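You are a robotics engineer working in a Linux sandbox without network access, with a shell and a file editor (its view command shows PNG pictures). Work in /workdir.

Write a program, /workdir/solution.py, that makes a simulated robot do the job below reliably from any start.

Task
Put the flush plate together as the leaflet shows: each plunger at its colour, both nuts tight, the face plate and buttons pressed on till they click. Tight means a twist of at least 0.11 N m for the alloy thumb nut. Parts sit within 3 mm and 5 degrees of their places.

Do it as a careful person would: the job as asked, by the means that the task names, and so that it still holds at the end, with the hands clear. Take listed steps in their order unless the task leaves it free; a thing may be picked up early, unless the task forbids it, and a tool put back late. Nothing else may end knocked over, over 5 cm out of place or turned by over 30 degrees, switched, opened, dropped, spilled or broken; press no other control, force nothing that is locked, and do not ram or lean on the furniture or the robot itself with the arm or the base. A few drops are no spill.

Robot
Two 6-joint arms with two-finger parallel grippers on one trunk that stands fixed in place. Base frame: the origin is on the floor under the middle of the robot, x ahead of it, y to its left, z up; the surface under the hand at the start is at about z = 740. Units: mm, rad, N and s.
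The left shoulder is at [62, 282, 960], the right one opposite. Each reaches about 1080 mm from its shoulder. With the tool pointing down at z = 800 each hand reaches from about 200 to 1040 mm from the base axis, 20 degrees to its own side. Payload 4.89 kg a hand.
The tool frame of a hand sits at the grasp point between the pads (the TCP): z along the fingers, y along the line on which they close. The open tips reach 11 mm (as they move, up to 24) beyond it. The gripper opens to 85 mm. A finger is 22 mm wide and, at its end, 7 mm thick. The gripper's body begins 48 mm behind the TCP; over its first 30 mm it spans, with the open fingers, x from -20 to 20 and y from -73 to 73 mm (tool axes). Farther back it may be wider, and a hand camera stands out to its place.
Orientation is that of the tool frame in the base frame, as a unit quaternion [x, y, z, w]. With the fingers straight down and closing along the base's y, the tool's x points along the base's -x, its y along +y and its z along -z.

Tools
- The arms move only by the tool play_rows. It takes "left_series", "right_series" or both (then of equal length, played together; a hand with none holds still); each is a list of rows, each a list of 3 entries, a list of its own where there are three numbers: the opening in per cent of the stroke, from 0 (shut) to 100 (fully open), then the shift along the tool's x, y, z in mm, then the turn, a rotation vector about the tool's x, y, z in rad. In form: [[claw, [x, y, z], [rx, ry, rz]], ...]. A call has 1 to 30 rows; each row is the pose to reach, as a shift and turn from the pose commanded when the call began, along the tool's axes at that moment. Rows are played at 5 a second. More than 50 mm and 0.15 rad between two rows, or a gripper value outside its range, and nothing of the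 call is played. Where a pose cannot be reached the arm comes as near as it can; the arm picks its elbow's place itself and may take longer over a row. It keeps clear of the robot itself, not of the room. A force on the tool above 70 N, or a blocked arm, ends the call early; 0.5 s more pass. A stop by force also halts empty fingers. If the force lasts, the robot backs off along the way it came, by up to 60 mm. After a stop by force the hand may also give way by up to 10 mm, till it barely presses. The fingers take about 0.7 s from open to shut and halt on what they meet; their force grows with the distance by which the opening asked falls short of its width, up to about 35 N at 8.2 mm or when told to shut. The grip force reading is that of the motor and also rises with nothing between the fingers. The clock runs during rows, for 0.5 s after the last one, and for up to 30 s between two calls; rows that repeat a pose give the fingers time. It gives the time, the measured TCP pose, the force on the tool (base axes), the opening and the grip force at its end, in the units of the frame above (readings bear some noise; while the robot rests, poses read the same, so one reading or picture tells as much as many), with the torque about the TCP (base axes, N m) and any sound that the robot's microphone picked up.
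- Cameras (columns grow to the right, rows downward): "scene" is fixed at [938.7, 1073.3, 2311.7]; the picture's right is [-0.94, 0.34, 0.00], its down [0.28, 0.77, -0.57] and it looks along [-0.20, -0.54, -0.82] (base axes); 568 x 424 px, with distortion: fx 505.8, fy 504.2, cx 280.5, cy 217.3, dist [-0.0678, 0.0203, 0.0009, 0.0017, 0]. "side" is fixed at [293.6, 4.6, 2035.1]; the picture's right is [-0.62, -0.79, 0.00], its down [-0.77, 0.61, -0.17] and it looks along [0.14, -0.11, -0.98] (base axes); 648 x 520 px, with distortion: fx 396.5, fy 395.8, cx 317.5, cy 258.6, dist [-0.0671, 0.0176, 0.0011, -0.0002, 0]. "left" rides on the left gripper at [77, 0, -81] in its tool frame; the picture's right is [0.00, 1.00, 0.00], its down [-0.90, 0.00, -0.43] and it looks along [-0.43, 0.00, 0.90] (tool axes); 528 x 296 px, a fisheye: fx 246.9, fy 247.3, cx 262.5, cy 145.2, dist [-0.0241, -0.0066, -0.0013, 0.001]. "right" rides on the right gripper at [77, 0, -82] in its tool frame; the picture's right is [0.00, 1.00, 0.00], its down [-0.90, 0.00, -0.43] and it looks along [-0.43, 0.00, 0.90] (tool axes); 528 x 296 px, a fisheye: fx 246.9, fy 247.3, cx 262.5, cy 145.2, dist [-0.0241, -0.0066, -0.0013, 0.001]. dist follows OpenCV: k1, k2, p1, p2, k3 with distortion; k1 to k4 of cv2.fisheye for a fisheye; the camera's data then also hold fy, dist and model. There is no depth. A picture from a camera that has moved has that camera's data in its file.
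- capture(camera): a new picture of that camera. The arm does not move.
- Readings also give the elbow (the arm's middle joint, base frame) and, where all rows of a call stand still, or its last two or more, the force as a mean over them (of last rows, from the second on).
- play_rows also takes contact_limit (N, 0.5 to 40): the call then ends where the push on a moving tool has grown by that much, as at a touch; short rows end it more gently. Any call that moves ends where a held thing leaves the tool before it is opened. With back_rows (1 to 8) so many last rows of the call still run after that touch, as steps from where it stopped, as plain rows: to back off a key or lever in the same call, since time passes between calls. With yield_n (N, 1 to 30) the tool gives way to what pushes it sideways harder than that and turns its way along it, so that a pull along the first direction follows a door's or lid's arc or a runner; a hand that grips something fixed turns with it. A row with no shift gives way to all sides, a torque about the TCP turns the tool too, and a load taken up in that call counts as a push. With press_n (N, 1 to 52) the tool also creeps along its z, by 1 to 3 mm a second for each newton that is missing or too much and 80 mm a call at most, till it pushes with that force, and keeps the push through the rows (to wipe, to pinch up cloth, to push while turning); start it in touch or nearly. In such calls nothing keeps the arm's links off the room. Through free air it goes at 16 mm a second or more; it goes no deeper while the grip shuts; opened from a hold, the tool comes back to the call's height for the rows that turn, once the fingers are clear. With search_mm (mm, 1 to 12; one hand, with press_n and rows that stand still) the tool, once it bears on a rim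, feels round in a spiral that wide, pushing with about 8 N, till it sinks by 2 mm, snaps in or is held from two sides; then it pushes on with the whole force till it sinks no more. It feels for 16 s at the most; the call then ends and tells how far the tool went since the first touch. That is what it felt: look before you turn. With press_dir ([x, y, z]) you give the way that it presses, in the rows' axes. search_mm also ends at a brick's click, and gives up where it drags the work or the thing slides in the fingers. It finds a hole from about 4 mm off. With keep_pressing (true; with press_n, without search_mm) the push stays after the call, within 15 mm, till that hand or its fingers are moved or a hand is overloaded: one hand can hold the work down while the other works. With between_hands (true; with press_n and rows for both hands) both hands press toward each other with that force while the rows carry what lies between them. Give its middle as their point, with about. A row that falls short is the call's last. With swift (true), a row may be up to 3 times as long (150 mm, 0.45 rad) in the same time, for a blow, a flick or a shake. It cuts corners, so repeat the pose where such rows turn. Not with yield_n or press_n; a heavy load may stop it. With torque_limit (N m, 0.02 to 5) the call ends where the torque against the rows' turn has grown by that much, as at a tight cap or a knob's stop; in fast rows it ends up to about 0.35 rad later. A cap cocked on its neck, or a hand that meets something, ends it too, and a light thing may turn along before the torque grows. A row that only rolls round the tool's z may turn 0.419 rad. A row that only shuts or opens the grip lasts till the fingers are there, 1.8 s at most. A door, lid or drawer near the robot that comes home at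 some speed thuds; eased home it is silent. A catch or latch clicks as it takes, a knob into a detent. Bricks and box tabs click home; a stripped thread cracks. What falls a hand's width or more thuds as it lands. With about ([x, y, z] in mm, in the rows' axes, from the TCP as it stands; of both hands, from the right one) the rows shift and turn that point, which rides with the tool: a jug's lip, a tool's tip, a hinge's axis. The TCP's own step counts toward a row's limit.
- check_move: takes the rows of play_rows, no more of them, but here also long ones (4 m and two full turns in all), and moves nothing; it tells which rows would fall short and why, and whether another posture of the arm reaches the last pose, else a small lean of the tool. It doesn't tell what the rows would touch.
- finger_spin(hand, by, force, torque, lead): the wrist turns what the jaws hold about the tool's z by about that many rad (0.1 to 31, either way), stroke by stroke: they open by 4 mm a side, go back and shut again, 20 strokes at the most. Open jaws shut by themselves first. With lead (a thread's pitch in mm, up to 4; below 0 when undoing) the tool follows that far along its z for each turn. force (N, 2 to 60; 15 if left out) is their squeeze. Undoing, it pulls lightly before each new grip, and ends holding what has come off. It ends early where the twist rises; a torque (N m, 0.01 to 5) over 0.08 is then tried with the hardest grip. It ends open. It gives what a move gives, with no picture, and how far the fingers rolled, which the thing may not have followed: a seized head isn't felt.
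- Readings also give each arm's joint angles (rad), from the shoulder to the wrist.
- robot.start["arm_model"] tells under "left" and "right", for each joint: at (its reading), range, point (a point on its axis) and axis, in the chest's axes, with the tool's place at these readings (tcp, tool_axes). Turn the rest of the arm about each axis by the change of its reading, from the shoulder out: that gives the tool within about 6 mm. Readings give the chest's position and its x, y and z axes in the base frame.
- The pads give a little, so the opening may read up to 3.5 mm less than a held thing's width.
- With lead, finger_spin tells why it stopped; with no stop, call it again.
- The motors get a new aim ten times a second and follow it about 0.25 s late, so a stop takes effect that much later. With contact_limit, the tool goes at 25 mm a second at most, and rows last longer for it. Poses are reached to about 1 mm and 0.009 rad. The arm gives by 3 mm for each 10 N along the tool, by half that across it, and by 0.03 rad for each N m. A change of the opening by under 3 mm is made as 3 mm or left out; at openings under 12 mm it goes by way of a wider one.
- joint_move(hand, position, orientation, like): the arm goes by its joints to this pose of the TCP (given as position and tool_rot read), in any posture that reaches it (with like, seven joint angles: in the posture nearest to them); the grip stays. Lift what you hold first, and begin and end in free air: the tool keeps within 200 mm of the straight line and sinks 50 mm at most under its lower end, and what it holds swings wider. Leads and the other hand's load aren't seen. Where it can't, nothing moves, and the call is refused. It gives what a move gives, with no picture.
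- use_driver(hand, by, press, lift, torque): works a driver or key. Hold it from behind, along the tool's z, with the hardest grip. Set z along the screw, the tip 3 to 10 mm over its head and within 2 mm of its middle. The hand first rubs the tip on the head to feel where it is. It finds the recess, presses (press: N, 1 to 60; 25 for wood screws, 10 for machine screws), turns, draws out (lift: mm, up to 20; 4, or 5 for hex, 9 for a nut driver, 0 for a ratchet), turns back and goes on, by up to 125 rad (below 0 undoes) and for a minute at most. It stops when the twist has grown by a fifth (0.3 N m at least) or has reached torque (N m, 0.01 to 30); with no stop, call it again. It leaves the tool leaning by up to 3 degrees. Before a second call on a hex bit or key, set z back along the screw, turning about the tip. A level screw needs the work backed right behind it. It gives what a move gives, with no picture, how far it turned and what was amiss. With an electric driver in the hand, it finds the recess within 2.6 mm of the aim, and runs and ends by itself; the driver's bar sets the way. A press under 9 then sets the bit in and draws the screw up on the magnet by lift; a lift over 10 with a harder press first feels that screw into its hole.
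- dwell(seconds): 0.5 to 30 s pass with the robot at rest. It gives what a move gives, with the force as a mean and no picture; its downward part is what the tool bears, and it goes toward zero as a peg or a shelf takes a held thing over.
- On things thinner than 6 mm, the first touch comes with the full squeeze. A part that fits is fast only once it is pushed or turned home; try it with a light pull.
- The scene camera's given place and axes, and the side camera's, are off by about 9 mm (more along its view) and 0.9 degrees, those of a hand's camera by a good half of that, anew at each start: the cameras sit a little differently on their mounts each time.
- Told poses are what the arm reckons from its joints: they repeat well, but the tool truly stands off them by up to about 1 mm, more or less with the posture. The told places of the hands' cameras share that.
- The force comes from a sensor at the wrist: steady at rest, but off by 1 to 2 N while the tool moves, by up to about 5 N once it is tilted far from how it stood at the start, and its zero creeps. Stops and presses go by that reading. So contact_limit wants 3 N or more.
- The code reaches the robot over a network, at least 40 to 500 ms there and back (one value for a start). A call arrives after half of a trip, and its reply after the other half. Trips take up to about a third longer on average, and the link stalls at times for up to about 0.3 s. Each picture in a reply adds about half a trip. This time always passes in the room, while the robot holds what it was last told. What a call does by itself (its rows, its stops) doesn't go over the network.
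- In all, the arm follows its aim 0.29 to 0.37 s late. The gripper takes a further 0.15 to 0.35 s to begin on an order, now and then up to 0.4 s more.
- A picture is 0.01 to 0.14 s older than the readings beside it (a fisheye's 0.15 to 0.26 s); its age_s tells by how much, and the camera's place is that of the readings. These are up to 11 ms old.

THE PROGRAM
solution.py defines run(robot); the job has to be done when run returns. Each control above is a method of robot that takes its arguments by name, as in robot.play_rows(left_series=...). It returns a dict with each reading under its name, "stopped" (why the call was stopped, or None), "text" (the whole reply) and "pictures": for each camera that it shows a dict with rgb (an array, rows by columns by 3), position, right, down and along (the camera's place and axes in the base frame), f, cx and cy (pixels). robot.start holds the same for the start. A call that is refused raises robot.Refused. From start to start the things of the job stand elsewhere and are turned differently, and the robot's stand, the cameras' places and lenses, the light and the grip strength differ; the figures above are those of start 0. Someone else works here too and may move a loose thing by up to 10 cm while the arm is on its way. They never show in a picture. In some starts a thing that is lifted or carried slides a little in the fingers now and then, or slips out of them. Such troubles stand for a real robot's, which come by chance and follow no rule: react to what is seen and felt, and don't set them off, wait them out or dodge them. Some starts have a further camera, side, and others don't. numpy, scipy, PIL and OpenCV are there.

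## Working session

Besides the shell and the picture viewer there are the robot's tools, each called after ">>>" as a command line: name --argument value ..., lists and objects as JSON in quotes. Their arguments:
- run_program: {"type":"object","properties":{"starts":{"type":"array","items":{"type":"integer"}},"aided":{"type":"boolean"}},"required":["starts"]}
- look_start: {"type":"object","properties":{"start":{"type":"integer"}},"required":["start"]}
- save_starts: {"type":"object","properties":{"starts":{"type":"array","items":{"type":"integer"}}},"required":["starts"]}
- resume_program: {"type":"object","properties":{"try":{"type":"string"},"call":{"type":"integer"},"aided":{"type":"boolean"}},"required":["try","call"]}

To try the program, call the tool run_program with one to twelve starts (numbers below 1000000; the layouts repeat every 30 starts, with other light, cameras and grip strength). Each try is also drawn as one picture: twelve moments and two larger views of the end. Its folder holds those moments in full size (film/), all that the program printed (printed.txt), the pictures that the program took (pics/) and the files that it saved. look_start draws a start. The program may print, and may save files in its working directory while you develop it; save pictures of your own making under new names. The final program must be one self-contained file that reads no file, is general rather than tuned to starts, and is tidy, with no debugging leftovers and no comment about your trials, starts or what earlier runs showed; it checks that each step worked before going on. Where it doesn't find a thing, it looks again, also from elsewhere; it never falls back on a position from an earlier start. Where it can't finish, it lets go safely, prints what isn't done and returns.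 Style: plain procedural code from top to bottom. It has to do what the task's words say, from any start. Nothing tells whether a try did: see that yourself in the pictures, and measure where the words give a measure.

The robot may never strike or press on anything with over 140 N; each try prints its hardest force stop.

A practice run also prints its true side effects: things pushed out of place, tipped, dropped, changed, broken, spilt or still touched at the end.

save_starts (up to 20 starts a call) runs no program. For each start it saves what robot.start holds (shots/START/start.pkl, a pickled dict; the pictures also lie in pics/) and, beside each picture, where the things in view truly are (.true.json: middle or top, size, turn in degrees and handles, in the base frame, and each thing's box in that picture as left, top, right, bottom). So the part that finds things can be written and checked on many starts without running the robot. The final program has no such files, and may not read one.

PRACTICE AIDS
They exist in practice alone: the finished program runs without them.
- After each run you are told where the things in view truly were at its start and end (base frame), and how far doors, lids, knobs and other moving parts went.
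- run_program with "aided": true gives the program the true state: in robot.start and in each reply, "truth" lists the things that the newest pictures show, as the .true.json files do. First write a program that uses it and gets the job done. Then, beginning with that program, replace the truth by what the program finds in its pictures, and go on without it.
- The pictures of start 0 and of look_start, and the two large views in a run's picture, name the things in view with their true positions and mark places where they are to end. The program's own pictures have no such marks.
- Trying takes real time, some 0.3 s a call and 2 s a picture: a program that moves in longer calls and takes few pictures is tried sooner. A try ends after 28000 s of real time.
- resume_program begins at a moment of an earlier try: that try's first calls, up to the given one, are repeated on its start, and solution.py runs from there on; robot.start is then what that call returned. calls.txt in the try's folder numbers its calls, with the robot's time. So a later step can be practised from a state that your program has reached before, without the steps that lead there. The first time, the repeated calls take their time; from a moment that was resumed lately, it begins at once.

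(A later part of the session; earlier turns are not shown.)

>>> run_program --starts '[248,252,253,247,256,249,263,259,240,268,262,267]' --aided true

```text
start 248: the program ran to its end; ended at 1160 s after 421 calls; force stops 0; side effects: none; picture: runs/021_start248/film.png
truly, at the start (base frame, mm): mounting frame middle [608.0, 142.0, 767.0], turned -14.0 degrees; retaining bar middle [688.0, 505.0, 753.0], turned 71.0 degrees; return spring middle [438.0, 306.0, 753.0], turned 118.0 degrees; blue plunger middle [574.0, 563.0, 772.0], turned 89.0 degrees; return spring middle [406.0, 563.0, 753.0], turned -18.0 degrees; green plunger middle [606.0, 367.0, 772.0], turned -91.0 degrees; face plate middle [659.0, -229.0, 755.0], turned 98.0 degrees; alloy thumb nut middle [498.0, 602.0, 745.0], turned -180.0 degrees; large flush button middle [421.0, -118.0, 755.0], turned 138.0 degrees; alloy thumb nut middle [540.0, 318.0, 754.0], turned 162.0 degrees; small flush button middle [458.0, -286.0, 756.0], turned -17.0 degrees; flush plate fittings board middle [606.0, -199.0, 744.0], turned -81.0 degrees; flush plate parts board middle [628.0, 442.0, 755.0], turned -91.0 degrees; flush plate leaflet middle [903.0, 155.0, 873.0], turned -90.0 degrees
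truly, at the end (base frame, mm): mounting frame middle [609.0, 142.0, 767.0], turned -15.0 degrees; retaining bar middle [608.0, 141.0, 779.0], turned -14.0 degrees; return spring middle [653.0, 131.0, 757.0], turned -19.0 degrees; blue plunger middle [565.0, 153.0, 773.0], turned 44.0 degrees; return spring middle [565.0, 153.0, 757.0], turned -77.0 degrees; green plunger middle [652.0, 131.0, 773.0], turned -121.0 degrees; face plate middle [609.0, 142.0, 793.0], turned -15.0 degrees; alloy thumb nut middle [698.0, 118.0, 788.0], turned -64.0 degrees; large flush button middle [565.0, 153.0, 798.0], turned 125.0 degrees; alloy thumb nut middle [519.0, 165.0, 788.0], turned 122.0 degrees; small flush button middle [652.0, 131.0, 798.0], turned -90.0 degrees; flush plate parts board middle [628.0, 442.0, 755.0], turned -91.0 degrees; flush plate fittings board middle [606.0, -199.0, 744.0], turned -81.0 degrees
clock 1160.2 calls 421 pictures 128 mounted 10 DROP,lost spring,sd spring,DROP,lost nut,sd nut,sd nut,sd small,DROP,lost small,SEATED

start 252: the program ran to its end; ended at 1893 s after 729 calls; force stops 0; side effects: none; picture: runs/021_start252/film.png
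truly, at the start (base frame, mm): mounting frame middle [613.0, 116.0, 767.0], turned 156.0 degrees; retaining bar middle [727.0, 427.0, 753.0], turned -41.0 degrees; return spring middle [455.0, 306.0, 757.0], turned -127.0 degrees; blue plunger middle [578.0, 475.0, 772.0], turned 170.0 degrees; return spring middle [361.0, 466.0, 753.0], turned -131.0 degrees; green plunger middle [582.0, 388.0, 772.0], turned -77.0 degrees; face plate middle [722.0, -320.0, 755.0], turned 176.0 degrees; alloy thumb nut middle [483.0, 508.0, 754.0], turned 26.0 degrees; large flush button middle [525.0, -213.0, 759.0], turned 173.0 degrees; alloy thumb nut middle [537.0, 333.0, 754.0], turned 64.0 degrees; small flush button middle [478.0, -371.0, 756.0], turned 137.0 degrees; flush plate fittings board middle [603.0, -253.0, 744.0], turned -103.0 degrees; flush plate parts board middle [618.0, 403.0, 755.0], turned -90.0 degrees; flush plate leaflet middle [893.0, 90.0, 873.0], turned -90.0 degrees
truly, at the end (base frame, mm): mounting frame middle [606.0, 117.0, 767.0], turned 153.0 degrees; retaining bar middle [606.0, 117.0, 779.0], turned -27.0 degrees; return spring middle [567.0, 137.0, 757.0], turned 153.0 degrees; blue plunger middle [647.0, 97.0, 773.0], turned 43.0 degrees; return spring middle [646.0, 97.0, 757.0], turned 29.0 degrees; green plunger middle [566.0, 137.0, 773.0], turned -124.0 degrees; face plate middle [615.0, 89.0, 799.0], turned 156.0 degrees; alloy thumb nut middle [524.0, 158.0, 788.0], turned -63.0 degrees; large flush button middle [525.0, -213.0, 759.0], turned 173.0 degrees; alloy thumb nut middle [688.0, 75.0, 788.0], turned 8.0 degrees; small flush button middle [478.0, -371.0, 756.0], turned 137.0 degrees; flush plate parts board middle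 [618.0, 403.0, 755.0], turned -90.0 degrees; flush plate fittings board middle [603.0, -253.0, 744.0], turned -103.0 degrees
Not done: plate, large button, small button
clock 1893.2 calls 729 pictures 215 mounted 7 sd spring,sd spring,pick,sd blue,sd blue,sd blue,sd blue,sd blue,sd blue,DROP,lost bar,sd nut,DROP,lost nut,sd nut,sd nut,sd nut,DROP,lost plate,fix_frame,sd plate,sd plate,sd plate,sd plate,sd plate,sd plate,sd plate,sd plate,sd plate,sd plate,sd plate,sd plate,sd plate

start 253: the program ran to its end; ended at 1582 s after 657 calls; force stops 0; side effects: none; picture: runs/021_start253/film.png
truly, at the start (base frame, mm): mounting frame middle [606.0, 143.0, 767.0], turned -54.0 degrees; retaining bar middle [760.0, 466.0, 753.0], turned -27.0 degrees; return spring middle [470.0, 376.0, 762.0], turned 105.0 degrees; blue plunger middle [584.0, 566.0, 772.0], turned 30.0 degrees; return spring middle [397.0, 399.0, 753.0], turned 168.0 degrees; green plunger middle [615.0, 408.0, 772.0], turned -73.0 degrees; face plate middle [630.0, -218.0, 755.0], turned -75.0 degrees; alloy thumb nut middle [542.0, 506.0, 754.0], turned -67.0 degrees; large flush button middle [463.0, -55.0, 757.0], turned 80.0 degrees; alloy thumb nut middle [512.0, 377.0, 754.0], turned -7.0 degrees; small flush button middle [364.0, -208.0, 750.0], turned 83.0 degrees; flush plate parts board middle [618.0, 453.0, 755.0], turned -90.0 degrees; flush plate fittings board middle [591.0, -203.0, 744.0], turned -93.0 degrees; flush plate leaflet middle [887.0, 120.0, 873.0], turned -89.0 degrees
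truly, at the end (base frame, mm): mounting frame middle [599.0, 140.0, 767.0], turned -59.0 degrees; retaining bar middle [599.0, 141.0, 779.0], turned -59.0 degrees; return spring middle [576.0, 180.0, 757.0], turned 32.0 degrees; blue plunger middle [576.0, 179.0, 773.0], turned 136.0 degrees; return spring middle [622.0, 102.0, 757.0], turned 82.0 degrees; green plunger middle [623.0, 102.0, 773.0], turned -146.0 degrees; face plate middle [599.0, 140.0, 793.0], turned -59.0 degrees; alloy thumb nut middle [552.0, 220.0, 788.0], turned 176.0 degrees; large flush button middle [576.0, 179.0, 798.0], turned -10.0 degrees; alloy thumb nut middle [646.0, 61.0, 788.0], turned 57.0 degrees; small flush button middle [623.0, 102.0, 798.0], turned -171.0 degrees; flush plate parts board middle [618.0, 453.0, 755.0], turned -90.0 degrees; flush plate fittings board middle [591.0, -203.0, 744.0], turned -93.0 degrees
clock 1581.9 calls 657 pictures 202 mounted 10 DROP,lost spring,DROP,lost blue,sd blue,sd blue,sd blue,FLIP,sd nut,sd nut,sd nut,sd nut,DROP,lost nut,SEARCH,no plan,push,fix_frame,fix_frame,SEARCH,sd nut,sd nut,DROP,lost plate,fix_frame,sd plate,sd large

start 247: the program ran to its end; ended at 1209 s after 489 calls; force stops 0; side effects: none; picture: runs/021_start247/film.png
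truly, at the start (base frame, mm): mounting frame middle [700.0, 110.0, 767.0], turned 136.0 degrees; retaining bar middle [831.0, 409.0, 753.0], turned 2.0 degrees; return spring middle [595.0, 560.0, 762.0], turned 37.0 degrees; blue plunger middle [718.0, 602.0, 763.0], turned -96.0 degrees; return spring middle [572.0, 386.0, 762.0], turned 14.0 degrees; green plunger middle [680.0, 396.0, 772.0], turned 151.0 degrees; face plate middle [812.0, -238.0, 755.0], turned 171.0 degrees; alloy thumb nut middle [562.0, 495.0, 750.0], turned 62.0 degrees; large flush button middle [555.0, -123.0, 759.0], turned -126.0 degrees; alloy thumb nut middle [598.0, 331.0, 754.0], turned -32.0 degrees; small flush button middle [629.0, -310.0, 759.0], turned 122.0 degrees; flush plate parts board middle [718.0, 453.0, 755.0], turned -90.0 degrees; flush plate fittings board middle [709.0, -212.0, 744.0], turned -84.0 degrees; flush plate leaflet middle [993.0, 140.0, 873.0], turned -90.0 degrees
truly, at the end (base frame, mm): mounting frame middle [699.0, 112.0, 767.0], turned 135.0 degrees; retaining bar middle [699.0, 113.0, 779.0], turned -45.0 degrees; return spring middle [668.0, 143.0, 757.0], turned 165.0 degrees; blue plunger middle [731.0, 80.0, 773.0], turned -171.0 degrees; return spring middle [731.0, 80.0, 757.0], turned -46.0 degrees; green plunger middle [667.0, 144.0, 773.0], turned -43.0 degrees; face plate middle [699.0, 112.0, 793.0], turned 135.0 degrees; alloy thumb nut middle [634.0, 177.0, 788.0], turned -139.0 degrees; large flush button middle [731.0, 80.0, 798.0], turned 129.0 degrees; alloy thumb nut middle [764.0, 47.0, 788.0], turned -158.0 degrees; small flush button middle [667.0, 144.0, 798.0], turned 78.0 degrees; flush plate parts board middle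 [718.0, 453.0, 755.0], turned -90.0 degrees
clock 1209.0 calls 489 pictures 146 mounted 10 DROP,lost spring,SEARCH,sd spring,DROP,sd green,sd green,sd green,FLIP,sd nut,sd nut,sd nut,sd nut,sd nut,sd large

start 256: the program ran to its end; ended at 1096 s after 800 calls; force stops 0; side effects: none; picture: runs/021_start256/film.png
truly, at the start (base frame, mm): mounting frame middle [790.0, -34.0, 767.0], turned 169.0 degrees; retaining bar middle [905.0, 352.0, 753.0], turned 2.0 degrees; return spring middle [605.0, 244.0, 757.0], turned -109.0 degrees; blue plunger middle [766.0, 452.0, 763.0], turned 40.0 degrees; return spring middle [615.0, 154.0, 753.0], turned -173.0 degrees; green plunger middle [758.0, 287.0, 772.0], turned 157.0 degrees; face plate middle [877.0, -351.0, 755.0], turned 162.0 degrees; alloy thumb nut middle [605.0, 390.0, 750.0], turned 98.0 degrees; large flush button middle [668.0, -268.0, 759.0], turned -90.0 degrees; alloy thumb nut middle [663.0, 208.0, 754.0], turned -90.0 degrees; small flush button middle [656.0, -467.0, 756.0], turned 34.0 degrees; flush plate fittings board middle [768.0, -323.0, 744.0], turned -90.0 degrees; flush plate parts board middle [768.0, 303.0, 755.0], turned -90.0 degrees
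truly, at the end (base frame, mm): mounting frame middle [750.0, -19.0, 767.0], turned 169.0 degrees; retaining bar middle [905.0, 352.0, 753.0], turned 2.0 degrees; return spring middle [723.0, -140.0, 753.0], turned -91.0 degrees; blue plunger middle [766.0, 452.0, 763.0], turned 40.0 degrees; return spring middle [777.0, -13.0, 757.0], turned 53.0 degrees; green plunger middle [758.0, 287.0, 772.0], turned 157.0 degrees; face plate middle [877.0, -351.0, 755.0], turned 162.0 degrees; alloy thumb nut middle [605.0, 390.0, 750.0], turned 98.0 degrees; large flush button middle [668.0, -268.0, 759.0], turned -90.0 degrees; alloy thumb nut middle [663.0, 208.0, 754.0], turned -90.0 degrees; small flush button middle [656.0, -467.0, 756.0], turned 34.0 degrees; flush plate fittings board middle [768.0, -323.0, 744.0], turned -90.0 degrees; flush plate parts board middle [768.0, 303.0, 755.0], turned -90.0 degrees
Not done: spring, spring, blue plunger, green plunger, bar, nut, nut, plate, large button, small button
clock 1096.0 calls 800 pictures 256 mounted 0 DROP,lost spring,NOT SEEN spring,sd spring,sd spring,sd spring,sd spring,sd spring,sd spring,sd spring,sd spring,sd spring,sd spring,sd spring,sd spring,sd spring

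start 249: the program ran to its end; ended at 1348 s after 509 calls; force stops 0; side effects: none; picture: runs/021_start249/film.png
truly, at the start (base frame, mm): mounting frame middle [675.0, 0.0, 767.0], turned -77.0 degrees; retaining bar middle [831.0, 287.0, 753.0], turned 81.0 degrees; return spring middle [502.0, 390.0, 753.0], turned -93.0 degrees; blue plunger middle [673.0, 506.0, 754.0], turned -155.0 degrees; return spring middle [553.0, 252.0, 753.0], turned -85.0 degrees; green plunger middle [664.0, 250.0, 772.0], turned -77.0 degrees; face plate middle [756.0, -345.0, 755.0], turned -83.0 degrees; alloy thumb nut middle [586.0, 352.0, 754.0], turned 47.0 degrees; large flush button middle [593.0, -276.0, 759.0], turned 141.0 degrees; alloy thumb nut middle [514.0, 199.0, 745.0], turned -75.0 degrees; small flush button middle [557.0, -446.0, 756.0], turned -99.0 degrees; flush plate parts board middle [718.0, 303.0, 755.0], turned -90.0 degrees; flush plate fittings board middle [707.0, -351.0, 744.0], turned -83.0 degrees
truly, at the end (base frame, mm): mounting frame middle [673.0, -2.0, 767.0], turned -100.0 degrees; retaining bar middle [673.0, -3.0, 779.0], turned -100.0 degrees; return spring middle [681.0, 42.0, 757.0], turned 153.0 degrees; return spring middle [666.0, -46.0, 757.0], turned -99.0 degrees; green plunger middle [666.0, -47.0, 773.0], turned 137.0 degrees; face plate middle [673.0, -2.0, 793.0], turned -99.0 degrees; alloy thumb nut middle [658.0, -93.0, 788.0], turned -110.0 degrees; large flush button middle [681.0, 42.0, 798.0], turned 141.0 degrees; alloy thumb nut middle [688.0, 89.0, 788.0], turned 173.0 degrees; small flush button middle [666.0, -47.0, 798.0], turned 176.0 degrees; flush plate fittings board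 middle [707.0, -351.0, 744.0], turned -83.0 degrees; flush plate parts board middle [718.0, 303.0, 755.0], turned -90.0 degrees
clock 1348.1 calls 509 pictures 155 mounted 10 DROP,lost spring,sd spring,sd blue,sd blue,sd green,sd green,sd green,fix_frame,sd nut,fix_frame,DROP,lost nut,SEATED,fix_frame,DROP,lost large,SEATED,sd small

start 263: the program ran to its end; ended at 1472 s after 504 calls; force stops 0; side effects: none; picture: runs/021_start263/film.png
truly, at the start (base frame, mm): mounting frame middle [746.0, 30.0, 767.0], turned 83.0 degrees; retaining bar middle [856.0, 305.0, 753.0], turned 170.0 degrees; return spring middle [634.0, 225.0, 762.0], turned -22.0 degrees; blue plunger middle [719.0, 426.0, 772.0], turned -52.0 degrees; return spring middle [629.0, 427.0, 762.0], turned -105.0 degrees; green plunger middle [639.0, 263.0, 763.0], turned 44.0 degrees; face plate middle [858.0, -294.0, 755.0], turned -169.0 degrees; alloy thumb nut middle [619.0, 486.0, 754.0], turned -36.0 degrees; large flush button middle [600.0, -192.0, 759.0], turned 172.0 degrees; alloy thumb nut middle [508.0, 228.0, 745.0], turned -54.0 degrees; small flush button middle [634.0, -358.0, 759.0], turned 98.0 degrees; flush plate parts board middle [718.0, 353.0, 755.0], turned -90.0 degrees; flush plate fittings board middle [716.0, -251.0, 744.0], turned -89.0 degrees
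truly, at the end (base frame, mm): mounting frame middle [744.0, 32.0, 767.0], turned 79.0 degrees; retaining bar middle [745.0, 32.0, 779.0], turned 79.0 degrees; return spring middle [753.0, 76.0, 757.0], turned 163.0 degrees; blue plunger middle [736.0, -13.0, 773.0], turned -163.0 degrees; return spring middle [736.0, -13.0, 757.0], turned 141.0 degrees; green plunger middle [752.0, 76.0, 773.0], turned -84.0 degrees; face plate middle [744.0, 32.0, 793.0], turned 80.0 degrees; alloy thumb nut middle [761.0, 122.0, 788.0], turned -177.0 degrees; large flush button middle [736.0, -13.0, 798.0], turned -167.0 degrees; alloy thumb nut middle [727.0, -59.0, 788.0], turned 179.0 degrees; flush plate parts board middle [718.0, 353.0, 755.0], turned -90.0 degrees; flush plate fittings board middle [716.0, -251.0, 744.0], turned -89.0 degrees
clock 1472.2 calls 504 pictures 156 mounted 10 DROP,lost spring,sd spring,sd spring,sd green,sd green,DROP,sd green,DROP,lost bar,sd bar,fix_frame,DROP,lost small,SEARCH

start 259: the program ran to its end; ended at 1776 s after 653 calls; force stops 0; side effects: none; picture: runs/021_start259/film.png
truly, at the start (base frame, mm): mounting frame middle [696.0, 1.0, 767.0], turned -95.0 degrees; retaining bar middle [814.0, 315.0, 753.0], turned 0.0 degrees; return spring middle [501.0, 377.0, 757.0], turned 171.0 degrees; blue plunger middle [726.0, 493.0, 763.0], turned 92.0 degrees; return spring middle [398.0, 303.0, 753.0], turned 65.0 degrees; green plunger middle [604.0, 321.0, 772.0], turned 55.0 degrees; face plate middle [701.0, -300.0, 755.0], turned 178.0 degrees; alloy thumb nut middle [525.0, 486.0, 750.0], turned -179.0 degrees; large flush button middle [525.0, -160.0, 759.0], turned 63.0 degrees; alloy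 thumb nut middle [552.0, 264.0, 754.0], turned -20.0 degrees; small flush button middle [503.0, -376.0, 758.0], turned 108.0 degrees; flush plate parts board middle [662.0, 336.0, 755.0], turned -92.0 degrees; flush plate fittings board middle [652.0, -281.0, 744.0], turned -87.0 degrees; flush plate leaflet middle [935.0, 62.0, 873.0], turned -90.0 degrees
truly, at the end (base frame, mm): mounting frame middle [698.0, 2.0, 767.0], turned -100.0 degrees; retaining bar middle [698.0, 1.0, 779.0], turned -99.0 degrees; return spring middle [691.0, -43.0, 757.0], turned 123.0 degrees; blue plunger middle [706.0, 46.0, 773.0], turned -21.0 degrees; return spring middle [706.0, 45.0, 757.0], turned -35.0 degrees; green plunger middle [691.0, -43.0, 773.0], turned -45.0 degrees; face plate middle [698.0, 2.0, 793.0], turned -100.0 degrees; alloy thumb nut middle [714.0, 92.0, 788.0], turned -139.0 degrees; large flush button middle [706.0, 46.0, 798.0], turned 129.0 degrees; alloy thumb nut middle [683.0, -89.0, 788.0], turned 135.0 degrees; small flush button middle [691.0, -43.0, 798.0], turned 166.0 degrees; flush plate parts board middle [662.0, 336.0, 755.0], turned -92.0 degrees; flush plate fittings board middle [652.0, -281.0, 744.0], turned -87.0 degrees
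clock 1775.3 calls 653 pictures 191 mounted 10 sd spring,DROP,lost bar,FLIP,sd nut,sd nut,sd nut,sd nut,DROP,lost nut,sd nut,SEARCH,sd nut,sd nut,sd nut,sd nut,fix_frame,sd nut,sd small,FLIP,sd small,sd small,sd small,sd small

start 240: the program ran to its end; ended at 1189 s after 457 calls; force stops 0; side effects: none; picture: runs/021_start240/film.png
truly, at the start (base frame, mm): mounting frame middle [755.0, 99.0, 767.0], turned -149.0 degrees; retaining bar middle [813.0, 470.0, 753.0], turned 63.0 degrees; return spring middle [595.0, 511.0, 753.0], turned 88.0 degrees; blue plunger middle [706.0, 551.0, 763.0], turned -157.0 degrees; return spring middle [520.0, 264.0, 753.0], turned 65.0 degrees; green plunger middle [731.0, 318.0, 772.0], turned 61.0 degrees; face plate middle [837.0, -284.0, 754.0], turned 91.0 degrees; alloy thumb nut middle [654.0, 422.0, 754.0], turned -156.0 degrees; large flush button middle [615.0, -168.0, 759.0], turned 156.0 degrees; alloy thumb nut middle [660.0, 272.0, 754.0], turned 63.0 degrees; small flush button middle [654.0, -359.0, 757.0], turned 76.0 degrees; flush plate fittings board middle [760.0, -220.0, 744.0], turned -92.0 degrees; flush plate parts board middle [768.0, 403.0, 755.0], turned -90.0 degrees
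truly, at the end (base frame, mm): mounting frame middle [753.0, 100.0, 767.0], turned -151.0 degrees; retaining bar middle [753.0, 100.0, 779.0], turned 29.0 degrees; blue plunger middle [793.0, 122.0, 773.0], turned -157.0 degrees; return spring middle [793.0, 121.0, 757.0], turned 94.0 degrees; green plunger middle [714.0, 78.0, 773.0], turned 91.0 degrees; face plate middle [753.0, 100.0, 793.0], turned -151.0 degrees; large flush button middle [793.0, 122.0, 798.0], turned -73.0 degrees; small flush button middle [714.0, 78.0, 798.0], turned -35.0 degrees; flush plate parts board middle [768.0, 403.0, 755.0], turned -90.0 degrees
clock 1189.0 calls 457 pictures 136 mounted 10 sd spring,DROP,lost spring,sd spring,DROP,lost plate,sd plate,DROP,lost large,sd large,sd small

start 268: the program ran to its end; ended at 1683 s after 645 calls; force stops 0; side effects: none; picture: runs/021_start268/film.png
truly, at the start (base frame, mm): mounting frame middle [756.0, -59.0, 767.0], turned 163.0 degrees; retaining bar middle [867.0, 271.0, 753.0], turned -65.0 degrees; return spring middle [502.0, 371.0, 753.0], turned -102.0 degrees; blue plunger middle [725.0, 382.0, 772.0], turned -155.0 degrees; return spring middle [625.0, 290.0, 762.0], turned 43.0 degrees; green plunger middle [725.0, 233.0, 772.0], turned 4.0 degrees; face plate middle [793.0, -347.0, 755.0], turned -84.0 degrees; alloy thumb nut middle [658.0, 360.0, 754.0], turned -17.0 degrees; large flush button middle [556.0, -193.0, 750.0], turned 135.0 degrees; alloy thumb nut middle [616.0, 186.0, 754.0], turned -45.0 degrees; small flush button middle [640.0, -471.0, 759.0], turned 5.0 degrees; flush plate parts board middle [765.0, 300.0, 755.0], turned -91.0 degrees; flush plate fittings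 board middle [744.0, -352.0, 744.0], turned -84.0 degrees
truly, at the end (base frame, mm): mounting frame middle [727.0, -56.0, 767.0], turned 164.0 degrees; retaining bar middle [727.0, -55.0, 779.0], turned -16.0 degrees; return spring middle [770.0, -69.0, 757.0], turned -131.0 degrees; blue plunger middle [770.0, -68.0, 773.0], turned 176.0 degrees; return spring middle [684.0, -44.0, 757.0], turned 15.0 degrees; green plunger middle [683.0, -43.0, 773.0], turned 128.0 degrees; face plate middle [727.0, -56.0, 793.0], turned 164.0 degrees; alloy thumb nut middle [815.0, -81.0, 788.0], turned -67.0 degrees; large flush button middle [770.0, -68.0, 798.0], turned 158.0 degrees; alloy thumb nut middle [638.0, -30.0, 788.0], turned -72.0 degrees; small flush button middle [683.0, -43.0, 798.0], turned -21.0 degrees; flush plate fittings board middle [744.0, -352.0, 744.0], turned -84.0 degrees; flush plate parts board middle [765.0, 300.0, 755.0], turned -91.0 degrees
clock 1683.0 calls 645 pictures 203 mounted 10 DROP,lost green,no plan,push,no plan,push,SEARCH,no plan,push,no plan,push,no plan,push,no plan,push,no plan,push,no plan,push,pick,sd green,sd green,travel,lost bar,DROP,lost bar,lost nut,pick,DROP,lost small

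start 262: the program ran to its end; ended at 1363 s after 524 calls; force stops 0; side effects: none; picture: runs/021_start262/film.png
truly, at the start (base frame, mm): mounting frame middle [618.0, -22.0, 767.0], turned 148.0 degrees; retaining bar middle [720.0, 373.0, 753.0], turned 79.0 degrees; return spring middle [560.0, 139.0, 753.0], turned -13.0 degrees; blue plunger middle [624.0, 405.0, 772.0], turned 8.0 degrees; return spring middle [411.0, 277.0, 753.0], turned -144.0 degrees; green plunger middle [606.0, 230.0, 772.0], turned 124.0 degrees; face plate middle [718.0, -357.0, 755.0], turned -91.0 degrees; alloy thumb nut middle [558.0, 449.0, 750.0], turned 2.0 degrees; large flush button middle [527.0, -261.0, 759.0], turned 146.0 degrees; alloy thumb nut middle [463.0, 158.0, 745.0], turned -8.0 degrees; small flush button middle [564.0, -377.0, 759.0], turned 114.0 degrees; flush plate parts board middle [668.0, 303.0, 755.0], turned -90.0 degrees; flush plate fittings board middle [668.0, -356.0, 744.0], turned -91.0 degrees; flush plate leaflet middle [942.0, -21.0, 873.0], turned -91.0 degrees
truly, at the end (base frame, mm): mounting frame middle [617.0, -22.0, 767.0], turned 148.0 degrees; retaining bar middle [617.0, -22.0, 779.0], turned -32.0 degrees; return spring middle [655.0, -45.0, 757.0], turned 176.0 degrees; blue plunger middle [655.0, -46.0, 773.0], turned -39.0 degrees; return spring middle [579.0, 2.0, 757.0], turned -176.0 degrees; green plunger middle [579.0, 1.0, 773.0], turned 91.0 degrees; face plate middle [617.0, -22.0, 793.0], turned 148.0 degrees; large flush button middle [655.0, -46.0, 798.0], turned 59.0 degrees; small flush button middle [579.0, 1.0, 798.0], turned 97.0 degrees; flush plate fittings board middle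 [668.0, -356.0, 744.0], turned -91.0 degrees; flush plate parts board middle [668.0, 303.0, 755.0], turned -90.0 degrees
clock 1362.8 calls 524 pictures 157 mounted 10 sd spring,travel,lost bar,DROP,lost bar,FLIP,sd nut,sd nut,sd nut,sd nut,sd nut,DROP,lost nut,sd nut,sd nut,DROP,lost large

start 267: the program ran to its end; ended at 2133 s after 919 calls; force stops 0; side effects: none; picture: runs/021_start267/film.png
truly, at the start (base frame, mm): mounting frame middle [701.0, -68.0, 767.0], turned -140.0 degrees; retaining bar middle [824.0, 292.0, 753.0], turned 78.0 degrees; return spring middle [536.0, 183.0, 753.0], turned 92.0 degrees; blue plunger middle [717.0, 362.0, 772.0], turned -174.0 degrees; return spring middle [596.0, 107.0, 753.0], turned -138.0 degrees; green plunger middle [694.0, 241.0, 772.0], turned 123.0 degrees; face plate middle [724.0, -412.0, 755.0], turned -99.0 degrees; alloy thumb nut middle [601.0, 365.0, 754.0], turned -82.0 degrees; large flush button middle [595.0, -286.0, 759.0], turned 158.0 degrees; alloy thumb nut middle [621.0, 171.0, 754.0], turned 126.0 degrees; small flush button middle [505.0, -414.0, 755.0], turned -103.0 degrees; flush plate fittings board middle [675.0, -404.0, 744.0], turned -99.0 degrees; flush plate parts board middle [717.0, 260.0, 755.0], turned -91.0 degrees
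truly, at the end (base frame, mm): mounting frame middle [701.0, -67.0, 767.0], turned -143.0 degrees; retaining bar middle [701.0, -67.0, 779.0], turned 37.0 degrees; return spring middle [665.0, -94.0, 757.0], turned -127.0 degrees; return spring middle [737.0, -40.0, 757.0], turned -10.0 degrees; green plunger middle [665.0, -94.0, 773.0], turned 24.0 degrees; face plate middle [701.0, -67.0, 793.0], turned -143.0 degrees; alloy thumb nut middle [627.0, -122.0, 788.0], turned 49.0 degrees; large flush button middle [737.0, -39.0, 798.0], turned -135.0 degrees; alloy thumb nut middle [774.0, -11.0, 788.0], turned 7.0 degrees; small flush button middle [665.0, -94.0, 798.0], turned 152.0 degrees; flush plate fittings board middle [675.0, -404.0, 744.0], turned -99.0 degrees; flush plate parts board middle [717.0, 260.0, 755.0], turned -91.0 degrees
clock 2133.0 calls 919 pictures 301 mounted 10 pick,sd spring,sd green,sd green,DROP,lost green,sd green,sd green,sd green,DROP,lost bar,no plan,push,no plan,push,no plan,push,no plan,push,no plan,push,no plan,push,no plan,push,FLIP,sd nut,sd nut,sd nut,sd nut,fix_frame,sd nut,DROP,lost nut,SEARCH,pick,SEARCH,no plan,push,sd nut,DROP,lost plate,sd plate,sd small
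```

```bash
cd /workdir; cat lg.sh sh.sh; ./lg.sh 021_start256 200 | grep -v "~ play_rows \['touch" | grep -v "^.\{13\} \{7,\}[a-z]" | sed -n 1,110p
```

```text
#!/bin/bash
cut -c1-${2:-200} runs/$1/log.txt | sed -e 's/stopped in row \([0-9]*\) ([a-z]* hand): the force on the tool changed by as much as was asked[^]]*/touch \1/'
#!/bin/bash
# sh.sh RUN 'from regex' N [cols]
./lg.sh $1 ${4:-210} | grep -v "^.\{13\} \{7,\}[a-z]" | grep -v "~ play_rows \['touch\|< set_down\|> set_down\|> insert\|> pick" | awk "/$2/{p=1} p" | head -$3 | sed -e 's/  */ /g' -e 's/ F \[.*\] w / w /' -e 's/ turn \[[^]]*\] w / w /'
   42.9 c30  < calibrate right True support 0.80 [789.8 -33.9 740. ] tilt 0.0 yaw 168.8 [est-true [-0.2  0.1  0. ] tilt 0 yaw 169] mount [   3.4  -29.9 -112.7] [0.03, -0.12, -0.23] 
   69.9 c45  < calibrate left True support 0.68 [789.4 -34.2 740. ] tilt 0.0 yaw 168.9 [est-true [-0.6 -0.2  0. ] tilt 0 yaw 169] mount [   3.9  -33.  -100. ] [-0.15, 0.11, -0.41] 
   69.9 c45       board [769.6 303.5 740. ] tilt 0.0 yaw 90.0 {} [est-true [  1.6   0.5 -15. ] tilt 0 yaw -90]
   69.9 c45       board [ 769.7 -322.1  740. ] tilt 0.0 yaw 90.1 {} [est-true [ 1.7  0.9 -4. ] tilt 0 yaw -90]
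   69.9 c45       plate [ 877.  -351.6  755.5] tilt 0.0 yaw 162.3 {'plate': 1.0} [est-true [-0.  -0.6  0.5] tilt 0 yaw 162]
   69.9 c45       bar [905.  351.2 754.8] tilt 0.0 yaw -177.9 {'bar': 1.0} [est-true [-0.  -0.8  1.8] tilt 0 yaw 2]
   69.9 c45       green plunger [758.4 286.  772.6] tilt 0.0 yaw 0.0 {'green plunger': 0.63} [est-true [ 0.4 -1.   0.6] tilt 0 yaw 157]
   69.9 c45       blue plunger [766.5 450.7 763.7] tilt 0.0 yaw 0.0 {'blue plunger': 0.61} [est-true [ 0.5 -1.3  0.7] tilt 0 yaw 40]
   69.9 c45       large button [ 668.2 -268.5  758.9] tilt 0.0 yaw -0.0 {'large button': 0.81, 'small button': 0.34} [est-true [ 0.2 -0.5 -0.1] tilt 0 yaw -90]
   69.9 c45       nut [663.3 207.  754. ] tilt 0.0 yaw 0.0 {'spring': 0.29, 'nut': 0.79, 'holder': 0.3} [est-true [ 0.3 -1.   0. ] tilt 0 yaw -90]
   69.9 c45       holder [748.2 227.1 759.5] tilt 0.0 yaw -0.0 {'spring': 0.56, 'nut': 0.46, 'holder': 0.73} 
   69.9 c45       holder [748.4 377.  760. ] tilt 0.0 yaw -0.0 {'spring': 0.56, 'nut': 0.45, 'holder': 0.68} 
   69.9 c45       small button [ 656.3 -467.5  756.1] tilt 18.4 yaw 0.0 {'large button': 0.39, 'small button': 0.67} [est-true [ 0.3 -0.5  0.1] tilt 20 yaw 34]
   69.9 c45       small button [ 640.4 -309.8  772.5] tilt 71.1 yaw 0.1 {'large button': 0.41, 'small button': 0.43} [est-true [-15.6 157.2  16.5] tilt 20 yaw 34]
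   69.9 c45       spring [604.4 243.  761.1] tilt 24.6 yaw -0.1 {'spring': 0.43, 'nut': 0.45, 'holder': 0.39} [est-true [-0.6 -1.   4.1] tilt 24 yaw -109]
   69.9 c45       spring [603.3 397.  767.5] tilt 69.4 yaw -0.2 {'spring': 0.4, 'nut': 0.48, 'holder': 0.3} [est-true [ -1.7 153.   10.5] tilt 24 yaw -109]
   69.9 c45       spring [321.8 242.7 752.9] tilt 110.5 yaw 180.0 {'spring': 0.4, 'nut': 0.25, 'holder': 0.22} [est-true [-283.2   -1.3   -4.1] tilt 24 yaw -109]
   69.9 c45       spring [615.9 152.6 755.1] tilt 4.5 yaw 0.1 {'spring': 0.37, 'nut': 0.36, 'holder': 0.32} [est-true [ 0.9 -1.4  2.1] tilt 0 yaw -173]
   69.9 c45       spring [ 320.7 -231.7  750.7] tilt 111.0 yaw 179.6 {'spring': 0.34, 'nut': 0.23, 'holder': 0.22} [est-true [-294.3 -385.7   -2.3] tilt 0 yaw -173]
   69.9 c45       spring [ 832.9 -341.4  771.9] tilt 90.3 yaw 5.4 {'spring': 0.26, 'nut': 0.22, 'holder': 0.21} [est-true [ 217.9 -495.4   18.9] tilt 0 yaw -173]
   69.9 c45       spring [ 891.8 -629.5  757.5] tilt 63.8 yaw -9.9 {'spring': 0.22, 'nut': 0.22, 'holder': 0.08} [est-true [ 276.8 -783.5    4.5] tilt 0 yaw -173]
   69.9 c45  < take_stock leaflet [944. -12.] cpu 15
   69.9 c45  > install ('spring', array([-45.,   0.,  17.]))
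   69.9 c45    > draw_frame_closer [789.4 -34.2 740. ] tilt 0.0 yaw 168.9 [est-true [-0.6 -0.2  0. ] tilt 0 yaw 169]
   91.8 c47      < lower gap -0.6 off [-0.1, 0.45] turn [-0.15, -0.33, 0.25] F [-0.4, -0.3, 0.5] w 37.6 
  105.2 c56      < fix_frame True support 0.70 shift [-0.14, 0.39, 0.0] turn [0.0, 0.0, -0.02] [749.5 -19.7 740. ] tilt 0.0 yaw 168.9 [est-true [-0.5 -0.7  0. ] tilt 0 yaw 169] 
  105.2 c56    < draw_frame_closer [749.5 -19.7 740. ] tilt 0.0 yaw 168.9 [est-true [-0.5 -0.7  0. ] tilt 0 yaw 169] 
  113.7 c62    < inspect spring [315.2 243.1 756.5] tilt 71.2 yaw -0.1 {'spring': 0.18, 'nut': 0.21, 'holder': 0.14} [est-true [-289.8   -0.9   -0.5] tilt 24 yaw -109] 
  113.7 c62    > survey None
  140.2 c79      < fix_frame True support 0.69 shift [-0.74, -0.1, 0.0] turn [0.0, 0.0, -0.03] [750.3 -19.7 740. ] tilt 0.0 yaw 168.8 [est-true [ 0.3 -0.7  0. ] tilt 0 yaw 169] 
  140.2 c79      < take_stock leaflet [944. -12.] cpu 16
  168.1 c86    < inspect spring [614.8 153.4 752.6] tilt 0.0 yaw 0.0 {'spring': 0.59, 'nut': 0.38, 'holder': 0.36} [est-true [-0.2 -0.6 -0.4] tilt 0 yaw -173] 
  168.1 c86    < best_plan 1 price 0.37 lean -0 end -0 width 26.4 take 45 direct True 
  168.1 c86    > pick ('left', 'spring', 86)
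  175.7 c89      < lower gap -0.2 off [-0.44, 0.26] turn [0.17, 0.19, -0.13] F [-0.2, -0.3, 0.2] w 45.2 
  178.7 c91    < pick True w 26.8 support 0.44 shift [0.15, 0.18, 0.05] turn [0.0, 0.0, 0.0] 
  178.7 c91    > insert 
  184.7 c95      INJECTED DROP spring offset [-7.  7. 60.] [([605.0, 244.0, 757.0], 24, array([ 194., -231.,   17.])), ([778.0, -12.0, 758.0], 90, array([-26., -13.,  18.]))]
  184.7 c95      < lose spring 
  186.6 c96    < insert False 
  186.6 c96    > came_to_its_seat 
  195.3 c99      < lower gap 0.9 off [-0.12, -0.25] turn [0.34, -0.05, -0.26] F [-0.5, 0.0, 1.3] w 0.0 
  203.1 c106     < seen_on_seat False spring support 0.24 shift [-0.28, -0.55, 0.95] turn [0.4, 1.27, -0.0] 
  203.1 c106   < came_to_its_seat False 
  203.1 c106   > survey None
  228.0 c123     < fix_frame True support 0.70 shift [0.26, -0.05, 0.0] turn [0.0, 0.0, 0.06] [750.  -19.6 740. ] tilt 0.0 yaw 168.9 [est-true [ 0.  -0.6  0. ] tilt 0 yaw 169] 
  228.0 c123     < take_stock leaflet [944. -12.] cpu 12
  251.1 c130   < inspect spring [604.4 243.  757.1] tilt 22.5 yaw -0.0 {'spring': 0.55, 'nut': 0.44, 'holder': 0.37} [est-true [-0.6 -1.   0.1] tilt 24 yaw -109] 
  251.1 c130   < best_plan 1 price 0.57 lean -15 end 7 width 26.4 take 45 direct None 
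  251.1 c130   > pick ('left', 'spring', 130)
  261.2 c133     < lower gap 0.0 off [0.4, -0.02] turn [-0.26, -0.24, 0.02] F [-0.1, 0.2, -0.1] w 45.2 
  264.2 c135   < pick True w 26.5 support 0.48 shift [-0.12, 0.06, 0.06] turn [0.0, 0.0, 0.0] 
  264.2 c135   > set_down None
  270.5 c137     < lower gap 1.1 off [-0.03, 0.49] turn [0.05, 0.12, -0.25] F [-0.1, -0.4, 1.2] w 26.5 
  273.5 c139   < set_down  
  280.6 c145   < inspect spring [565.  258.9 752.8] tilt 0.0 yaw 0.0 {'spring': 0.5, 'nut': 0.41, 'holder': 0.35} [est-true [-0.  -0.1 -0.2] tilt 0 yaw -64] 
  280.6 c145   < best_plan 1 price 0.02 lean -0 end -0 width 26.4 take 45 direct True 
  280.6 c145   > pick ('left', 'spring', 145)
  288.5 c148     < lower gap 0.1 off [0.85, -0.35] turn [-0.23, -0.11, -0.34] F [0.0, 0.1, 0.3] w 45.2 
  292.0 c150   < pick True w 26.8 support 0.43 shift [-0.49, -0.09, -0.13] turn [-0.0, 0.0, -0.0] 
  292.0 c150   > insert 
  295.4 c152     < seen_in_hand True support 0.58 shift [0.37, -0.04, -0.03] turn [0.0, -1.09, -0.0] [est-true [-0.2 -0.5 -0.4] tilt 0 yaw -76] v0152_insert.pkl 
  295.4 c152     < fix_frame True support 0.75 shift [0.61, -0.08, 0.0] turn [0.0, 0.0, 0.05] [749.4 -19.4 740. ] tilt 0.0 yaw 168.9 [est-true [-0.6 -0.4  0. ] tilt 0 yaw 169] 
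  297.2 c153     < lower gap 25.8 off [-0.33, -0.17] turn [-0.14, -0.1, 0.08] F [-0.6, -0.1, 0.6] w 26.8 
  298.4 c155     < seen_in_hand True support 0.61 shift [0.26, -0.06, 0.08] turn [-0.0, -1.27, 0.0] [est-true [-0.7 -0.2 -0.1] tilt 1 yaw -76] v0155_insert.pkl 
  298.4 c155     < fix_frame True support 0.75 shift [-0.18, 0.06, 0.0] turn [0.0, 0.0, 0.06] [749.6 -19.5 740. ] tilt 0.0 yaw 169.0 [est-true [-0.4 -0.5  0. ] tilt 0 yaw 169] 
  300.1 c156     < lower gap 25.8 off [0.59, -0.33] turn [-0.14, -0.1, -0.32] F [-0.5, 0.1, 1.0] w 26.8 
  301.3 c158     < seen_in_hand True support 0.59 shift [0.14, -0.0, 0.14] turn [-0.0, -1.01, 0.0] [est-true [-0.3 -0.1 -0.7] tilt 1 yaw -76] v0158_insert.pkl 
  301.3 c158     < fix_frame True support 0.73 shift [0.06, 0.14, 0.0] turn [0.0, 0.0, -0.07] [749.5 -19.7 740. ] tilt 0.0 yaw 168.9 [est-true [-0.5 -0.7  0. ] tilt 0 yaw 169] 
  303.1 c159     < lower gap 25.9 off [0.67, -0.4] turn [0.19, -0.11, 0.08] F [-0.4, 0.2, 0.8] w 26.8 
  304.3 c161     < seen_in_hand True support 0.62 shift [0.18, -0.0, 0.08] turn [0.0, -1.03, -0.0] [est-true [ 0.1 -0.4 -0.3] tilt 1 yaw -76] v0161_insert.pkl 
  304.3 c161     < fix_frame True support 0.73 shift [0.18, -0.31, 0.0] turn [0.0, 0.0, 0.02] [749.4 -19.3 740. ] tilt 0.0 yaw 169.0 [est-true [-0.6 -0.3  0. ] tilt 0 yaw 169] 
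  306.1 c162     < lower gap 25.7 off [-0.09, -0.13] turn [-0.15, -0.1, -0.38] F [-0.4, 0.0, 0.9] w 26.8 
  307.3 c164     < seen_in_hand True support 0.61 shift [0.27, -0.03, -0.03] turn [0.0, -1.05, -0.0] [est-true [-0.7 -0.8 -0.5] tilt 2 yaw -76] v0164_insert.pkl 
  307.3 c164     < fix_frame True support 0.76 shift [-0.03, 0.3, 0.0] turn [0.0, 0.0, 0.0] [749.4 -19.6 740. ] tilt 0.0 yaw 169.0 [est-true [-0.6 -0.6  0. ] tilt 0 yaw 169] 
  309.0 c165     < lower gap 25.8 off [0.39, 0.56] turn [0.31, -0.05, 0.21] F [-0.4, 0.0, 0.7] w 26.8 
  310.2 c167     < seen_in_hand True support 0.62 shift [0.2, -0.03, 0.05] turn [-0.0, -1.07, 0.0] [est-true [-0.1 -0.2 -0.1] tilt 1 yaw -75] v0167_insert.pkl 
  310.2 c167     < fix_frame True support 0.76 shift [0.01, -0.05, 0.0] turn [0.0, 0.0, 0.0] [749.4 -19.6 740. ] tilt 0.0 yaw 169.0 [est-true [-0.6 -0.6  0. ] tilt 0 yaw 169] 
  312.0 c168     < lower gap 25.7 off [0.43, 0.04] turn [-0.15, -0.13, 0.2] F [-0.8, -0.7, 0.7] w 26.8 
  313.2 c170     < seen_in_hand True support 0.59 shift [0.18, 0.0, 0.14] turn [-0.0, -1.08, 0.0] [est-true [-0.1  0.  -0.3] tilt 1 yaw -76] v0170_insert.pkl 
  313.2 c170     < fix_frame True support 0.75 shift [0.01, -0.08, 0.0] turn [0.0, 0.0, 0.02] [749.4 -19.5 740. ] tilt 0.0 yaw 169.0 [est-true [-0.6 -0.5  0. ] tilt 0 yaw 169] 
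  314.9 c171     < lower gap 25.8 off [-0.02, 0.63] turn [-0.23, 0.2, -0.35] F [0.0, 0.1, 1.0] w 26.8 
  316.1 c173     < seen_in_hand True support 0.61 shift [0.33, -0.06, 0.02] turn [-0.0, -1.1, -0.0] [est-true [ 0.1 -0.4 -0.5] tilt 1 yaw -76] v0173_insert.pkl 
  316.1 c173     < fix_frame True support 0.77 shift [-0.16, -0.04, 0.0] turn [0.0, 0.0, -0.01] [749.5 -19.5 740. ] tilt 0.0 yaw 169.0 [est-true [-0.5 -0.5  0. ] tilt 0 yaw 169] 
  317.5 c174     < lower gap 26.6 off [-0.97, -0.27] turn [-0.23, 0.19, -0.12] F [-0.4, 0.0, 0.8] w 26.8 
  318.7 c176     < seen_in_hand True support 0.62 shift [0.18, -0.03, 0.11] turn [-0.0, -0.78, 0.0] [est-true [-0.2 -0.2  0.1] tilt 2 yaw -75] v0176_insert.pkl 
  318.7 c176     < fix_frame True support 0.71 shift [0.23, 0.13, 0.0] turn [0.0, 0.0, -0.03] [749.3 -19.6 740. ] tilt 0.0 yaw 168.9 [est-true [-0.7 -0.6  0. ] tilt 0 yaw 169] 
  320.5 c177     < lower gap 25.7 off [0.07, 0.16] turn [0.03, -0.32, 0.19] F [-0.2, 0.0, 0.9] w 26.8 
  321.7 c179     < seen_in_hand True support 0.60 shift [0.26, -0.05, 0.09] turn [0.0, -0.75, 0.0] [est-true [-0.1 -0.6 -0.2] tilt 1 yaw -76] v0179_insert.pkl 
  321.7 c179     < fix_frame True support 0.77 shift [-0.0, -0.16, 0.0] turn [0.0, 0.0, 0.01] [749.3 -19.4 740. ] tilt 0.0 yaw 168.9 [est-true [-0.7 -0.4  0. ] tilt 0 yaw 169] 
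  323.5 c180     < lower gap 25.9 off [-0.17, -0.06] turn [0.27, -0.2, -0.14] F [-0.6, 0.3, 0.8] w 26.8 
  324.7 c182     < seen_in_hand True support 0.61 shift [0.14, -0.02, 0.27] turn [0.0, -0.72, -0.0] [est-true [-0.7 -0.5 -0.6] tilt 2 yaw -75] v0182_insert.pkl 
  324.7 c182     < fix_frame True support 0.72 shift [-0.08, -0.15, 0.0] turn [0.0, 0.0, -0.01] [749.4 -19.3 740. ] tilt 0.0 yaw 168.9 [est-true [-0.6 -0.3  0. ] tilt 0 yaw 169] 
  326.4 c183     < lower gap 25.8 off [-0.53, -0.54] turn [-0.18, -0.13, 0.18] F [-0.6, -0.3, 0.5] w 26.8 
  327.6 c185     < seen_in_hand True support 0.61 shift [0.17, -0.05, 0.18] turn [0.0, -0.57, -0.0] [est-true [-0.2 -0.  -0.5] tilt 1 yaw -76] v0185_insert.pkl 
  327.6 c185     < fix_frame True support 0.73 shift [-0.05, 0.08, 0.0] turn [0.0, 0.0, -0.03] [749.5 -19.4 740. ] tilt 0.0 yaw 168.9 [est-true [-0.5 -0.4  0. ] tilt 0 yaw 169] 
  329.4 c186     < lower gap 26.0 off [0.02, 0.99] turn [0.29, 0.09, -0.42] F [-0.5, 0.1, 1.1] w 26.8 
  330.6 c188     < seen_in_hand True support 0.61 shift [0.23, -0.06, 0.13] turn [0.0, -0.82, 0.0] [est-true [-0.4  0.2 -0.2] tilt 1 yaw -76] v0188_insert.pkl 
  330.6 c188     < fix_frame True support 0.76 shift [0.1, 0.08, 0.0] turn [0.0, 0.0, 0.04] [749.3 -19.4 740. ] tilt 0.0 yaw 168.9 [est-true [-0.7 -0.4  0. ] tilt 0 yaw 169] 
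  332.3 c189     < lower gap 25.8 off [0.28, -0.2] turn [-0.19, -0.22, 0.19] F [-1.2, -0.1, 1.0] w 26.8 
  333.5 c190   < insert False 
  333.5 c190   > set_down None
  339.0 c192     < lower gap 1.1 off [0.4, 0.63] turn [-0.11, 0.01, -0.0] F [-0.5, -0.1, 1.2] w 26.8 
  341.8 c194   < set_down  
  349.1 c200   < inspect spring [ 723.  -140.   753.2] tilt 0.0 yaw -0.0 {'spring': 0.48, 'nut': 0.39, 'holder': 0.31} [est-true [-0.  -1.   0.2] tilt 0 yaw -75] 
  349.1 c200   < best_plan 1 price 0.01 lean -0 end -0 width 26.4 take 45 direct True 
  349.1 c200   > pick ('left', 'spring', 200)
  356.8 c203     < lower gap 0.0 off [0.4, 0.28] turn [0.06, 0.22, -0.09] F [-0.3, -0.1, 0.6] w 45.2 
  360.5 c205   < pick True w 25.9 support 0.45 shift [-0.33, -0.14, -0.07] turn [-0.0, 0.0, -0.0] 
  360.5 c205   > insert 
```

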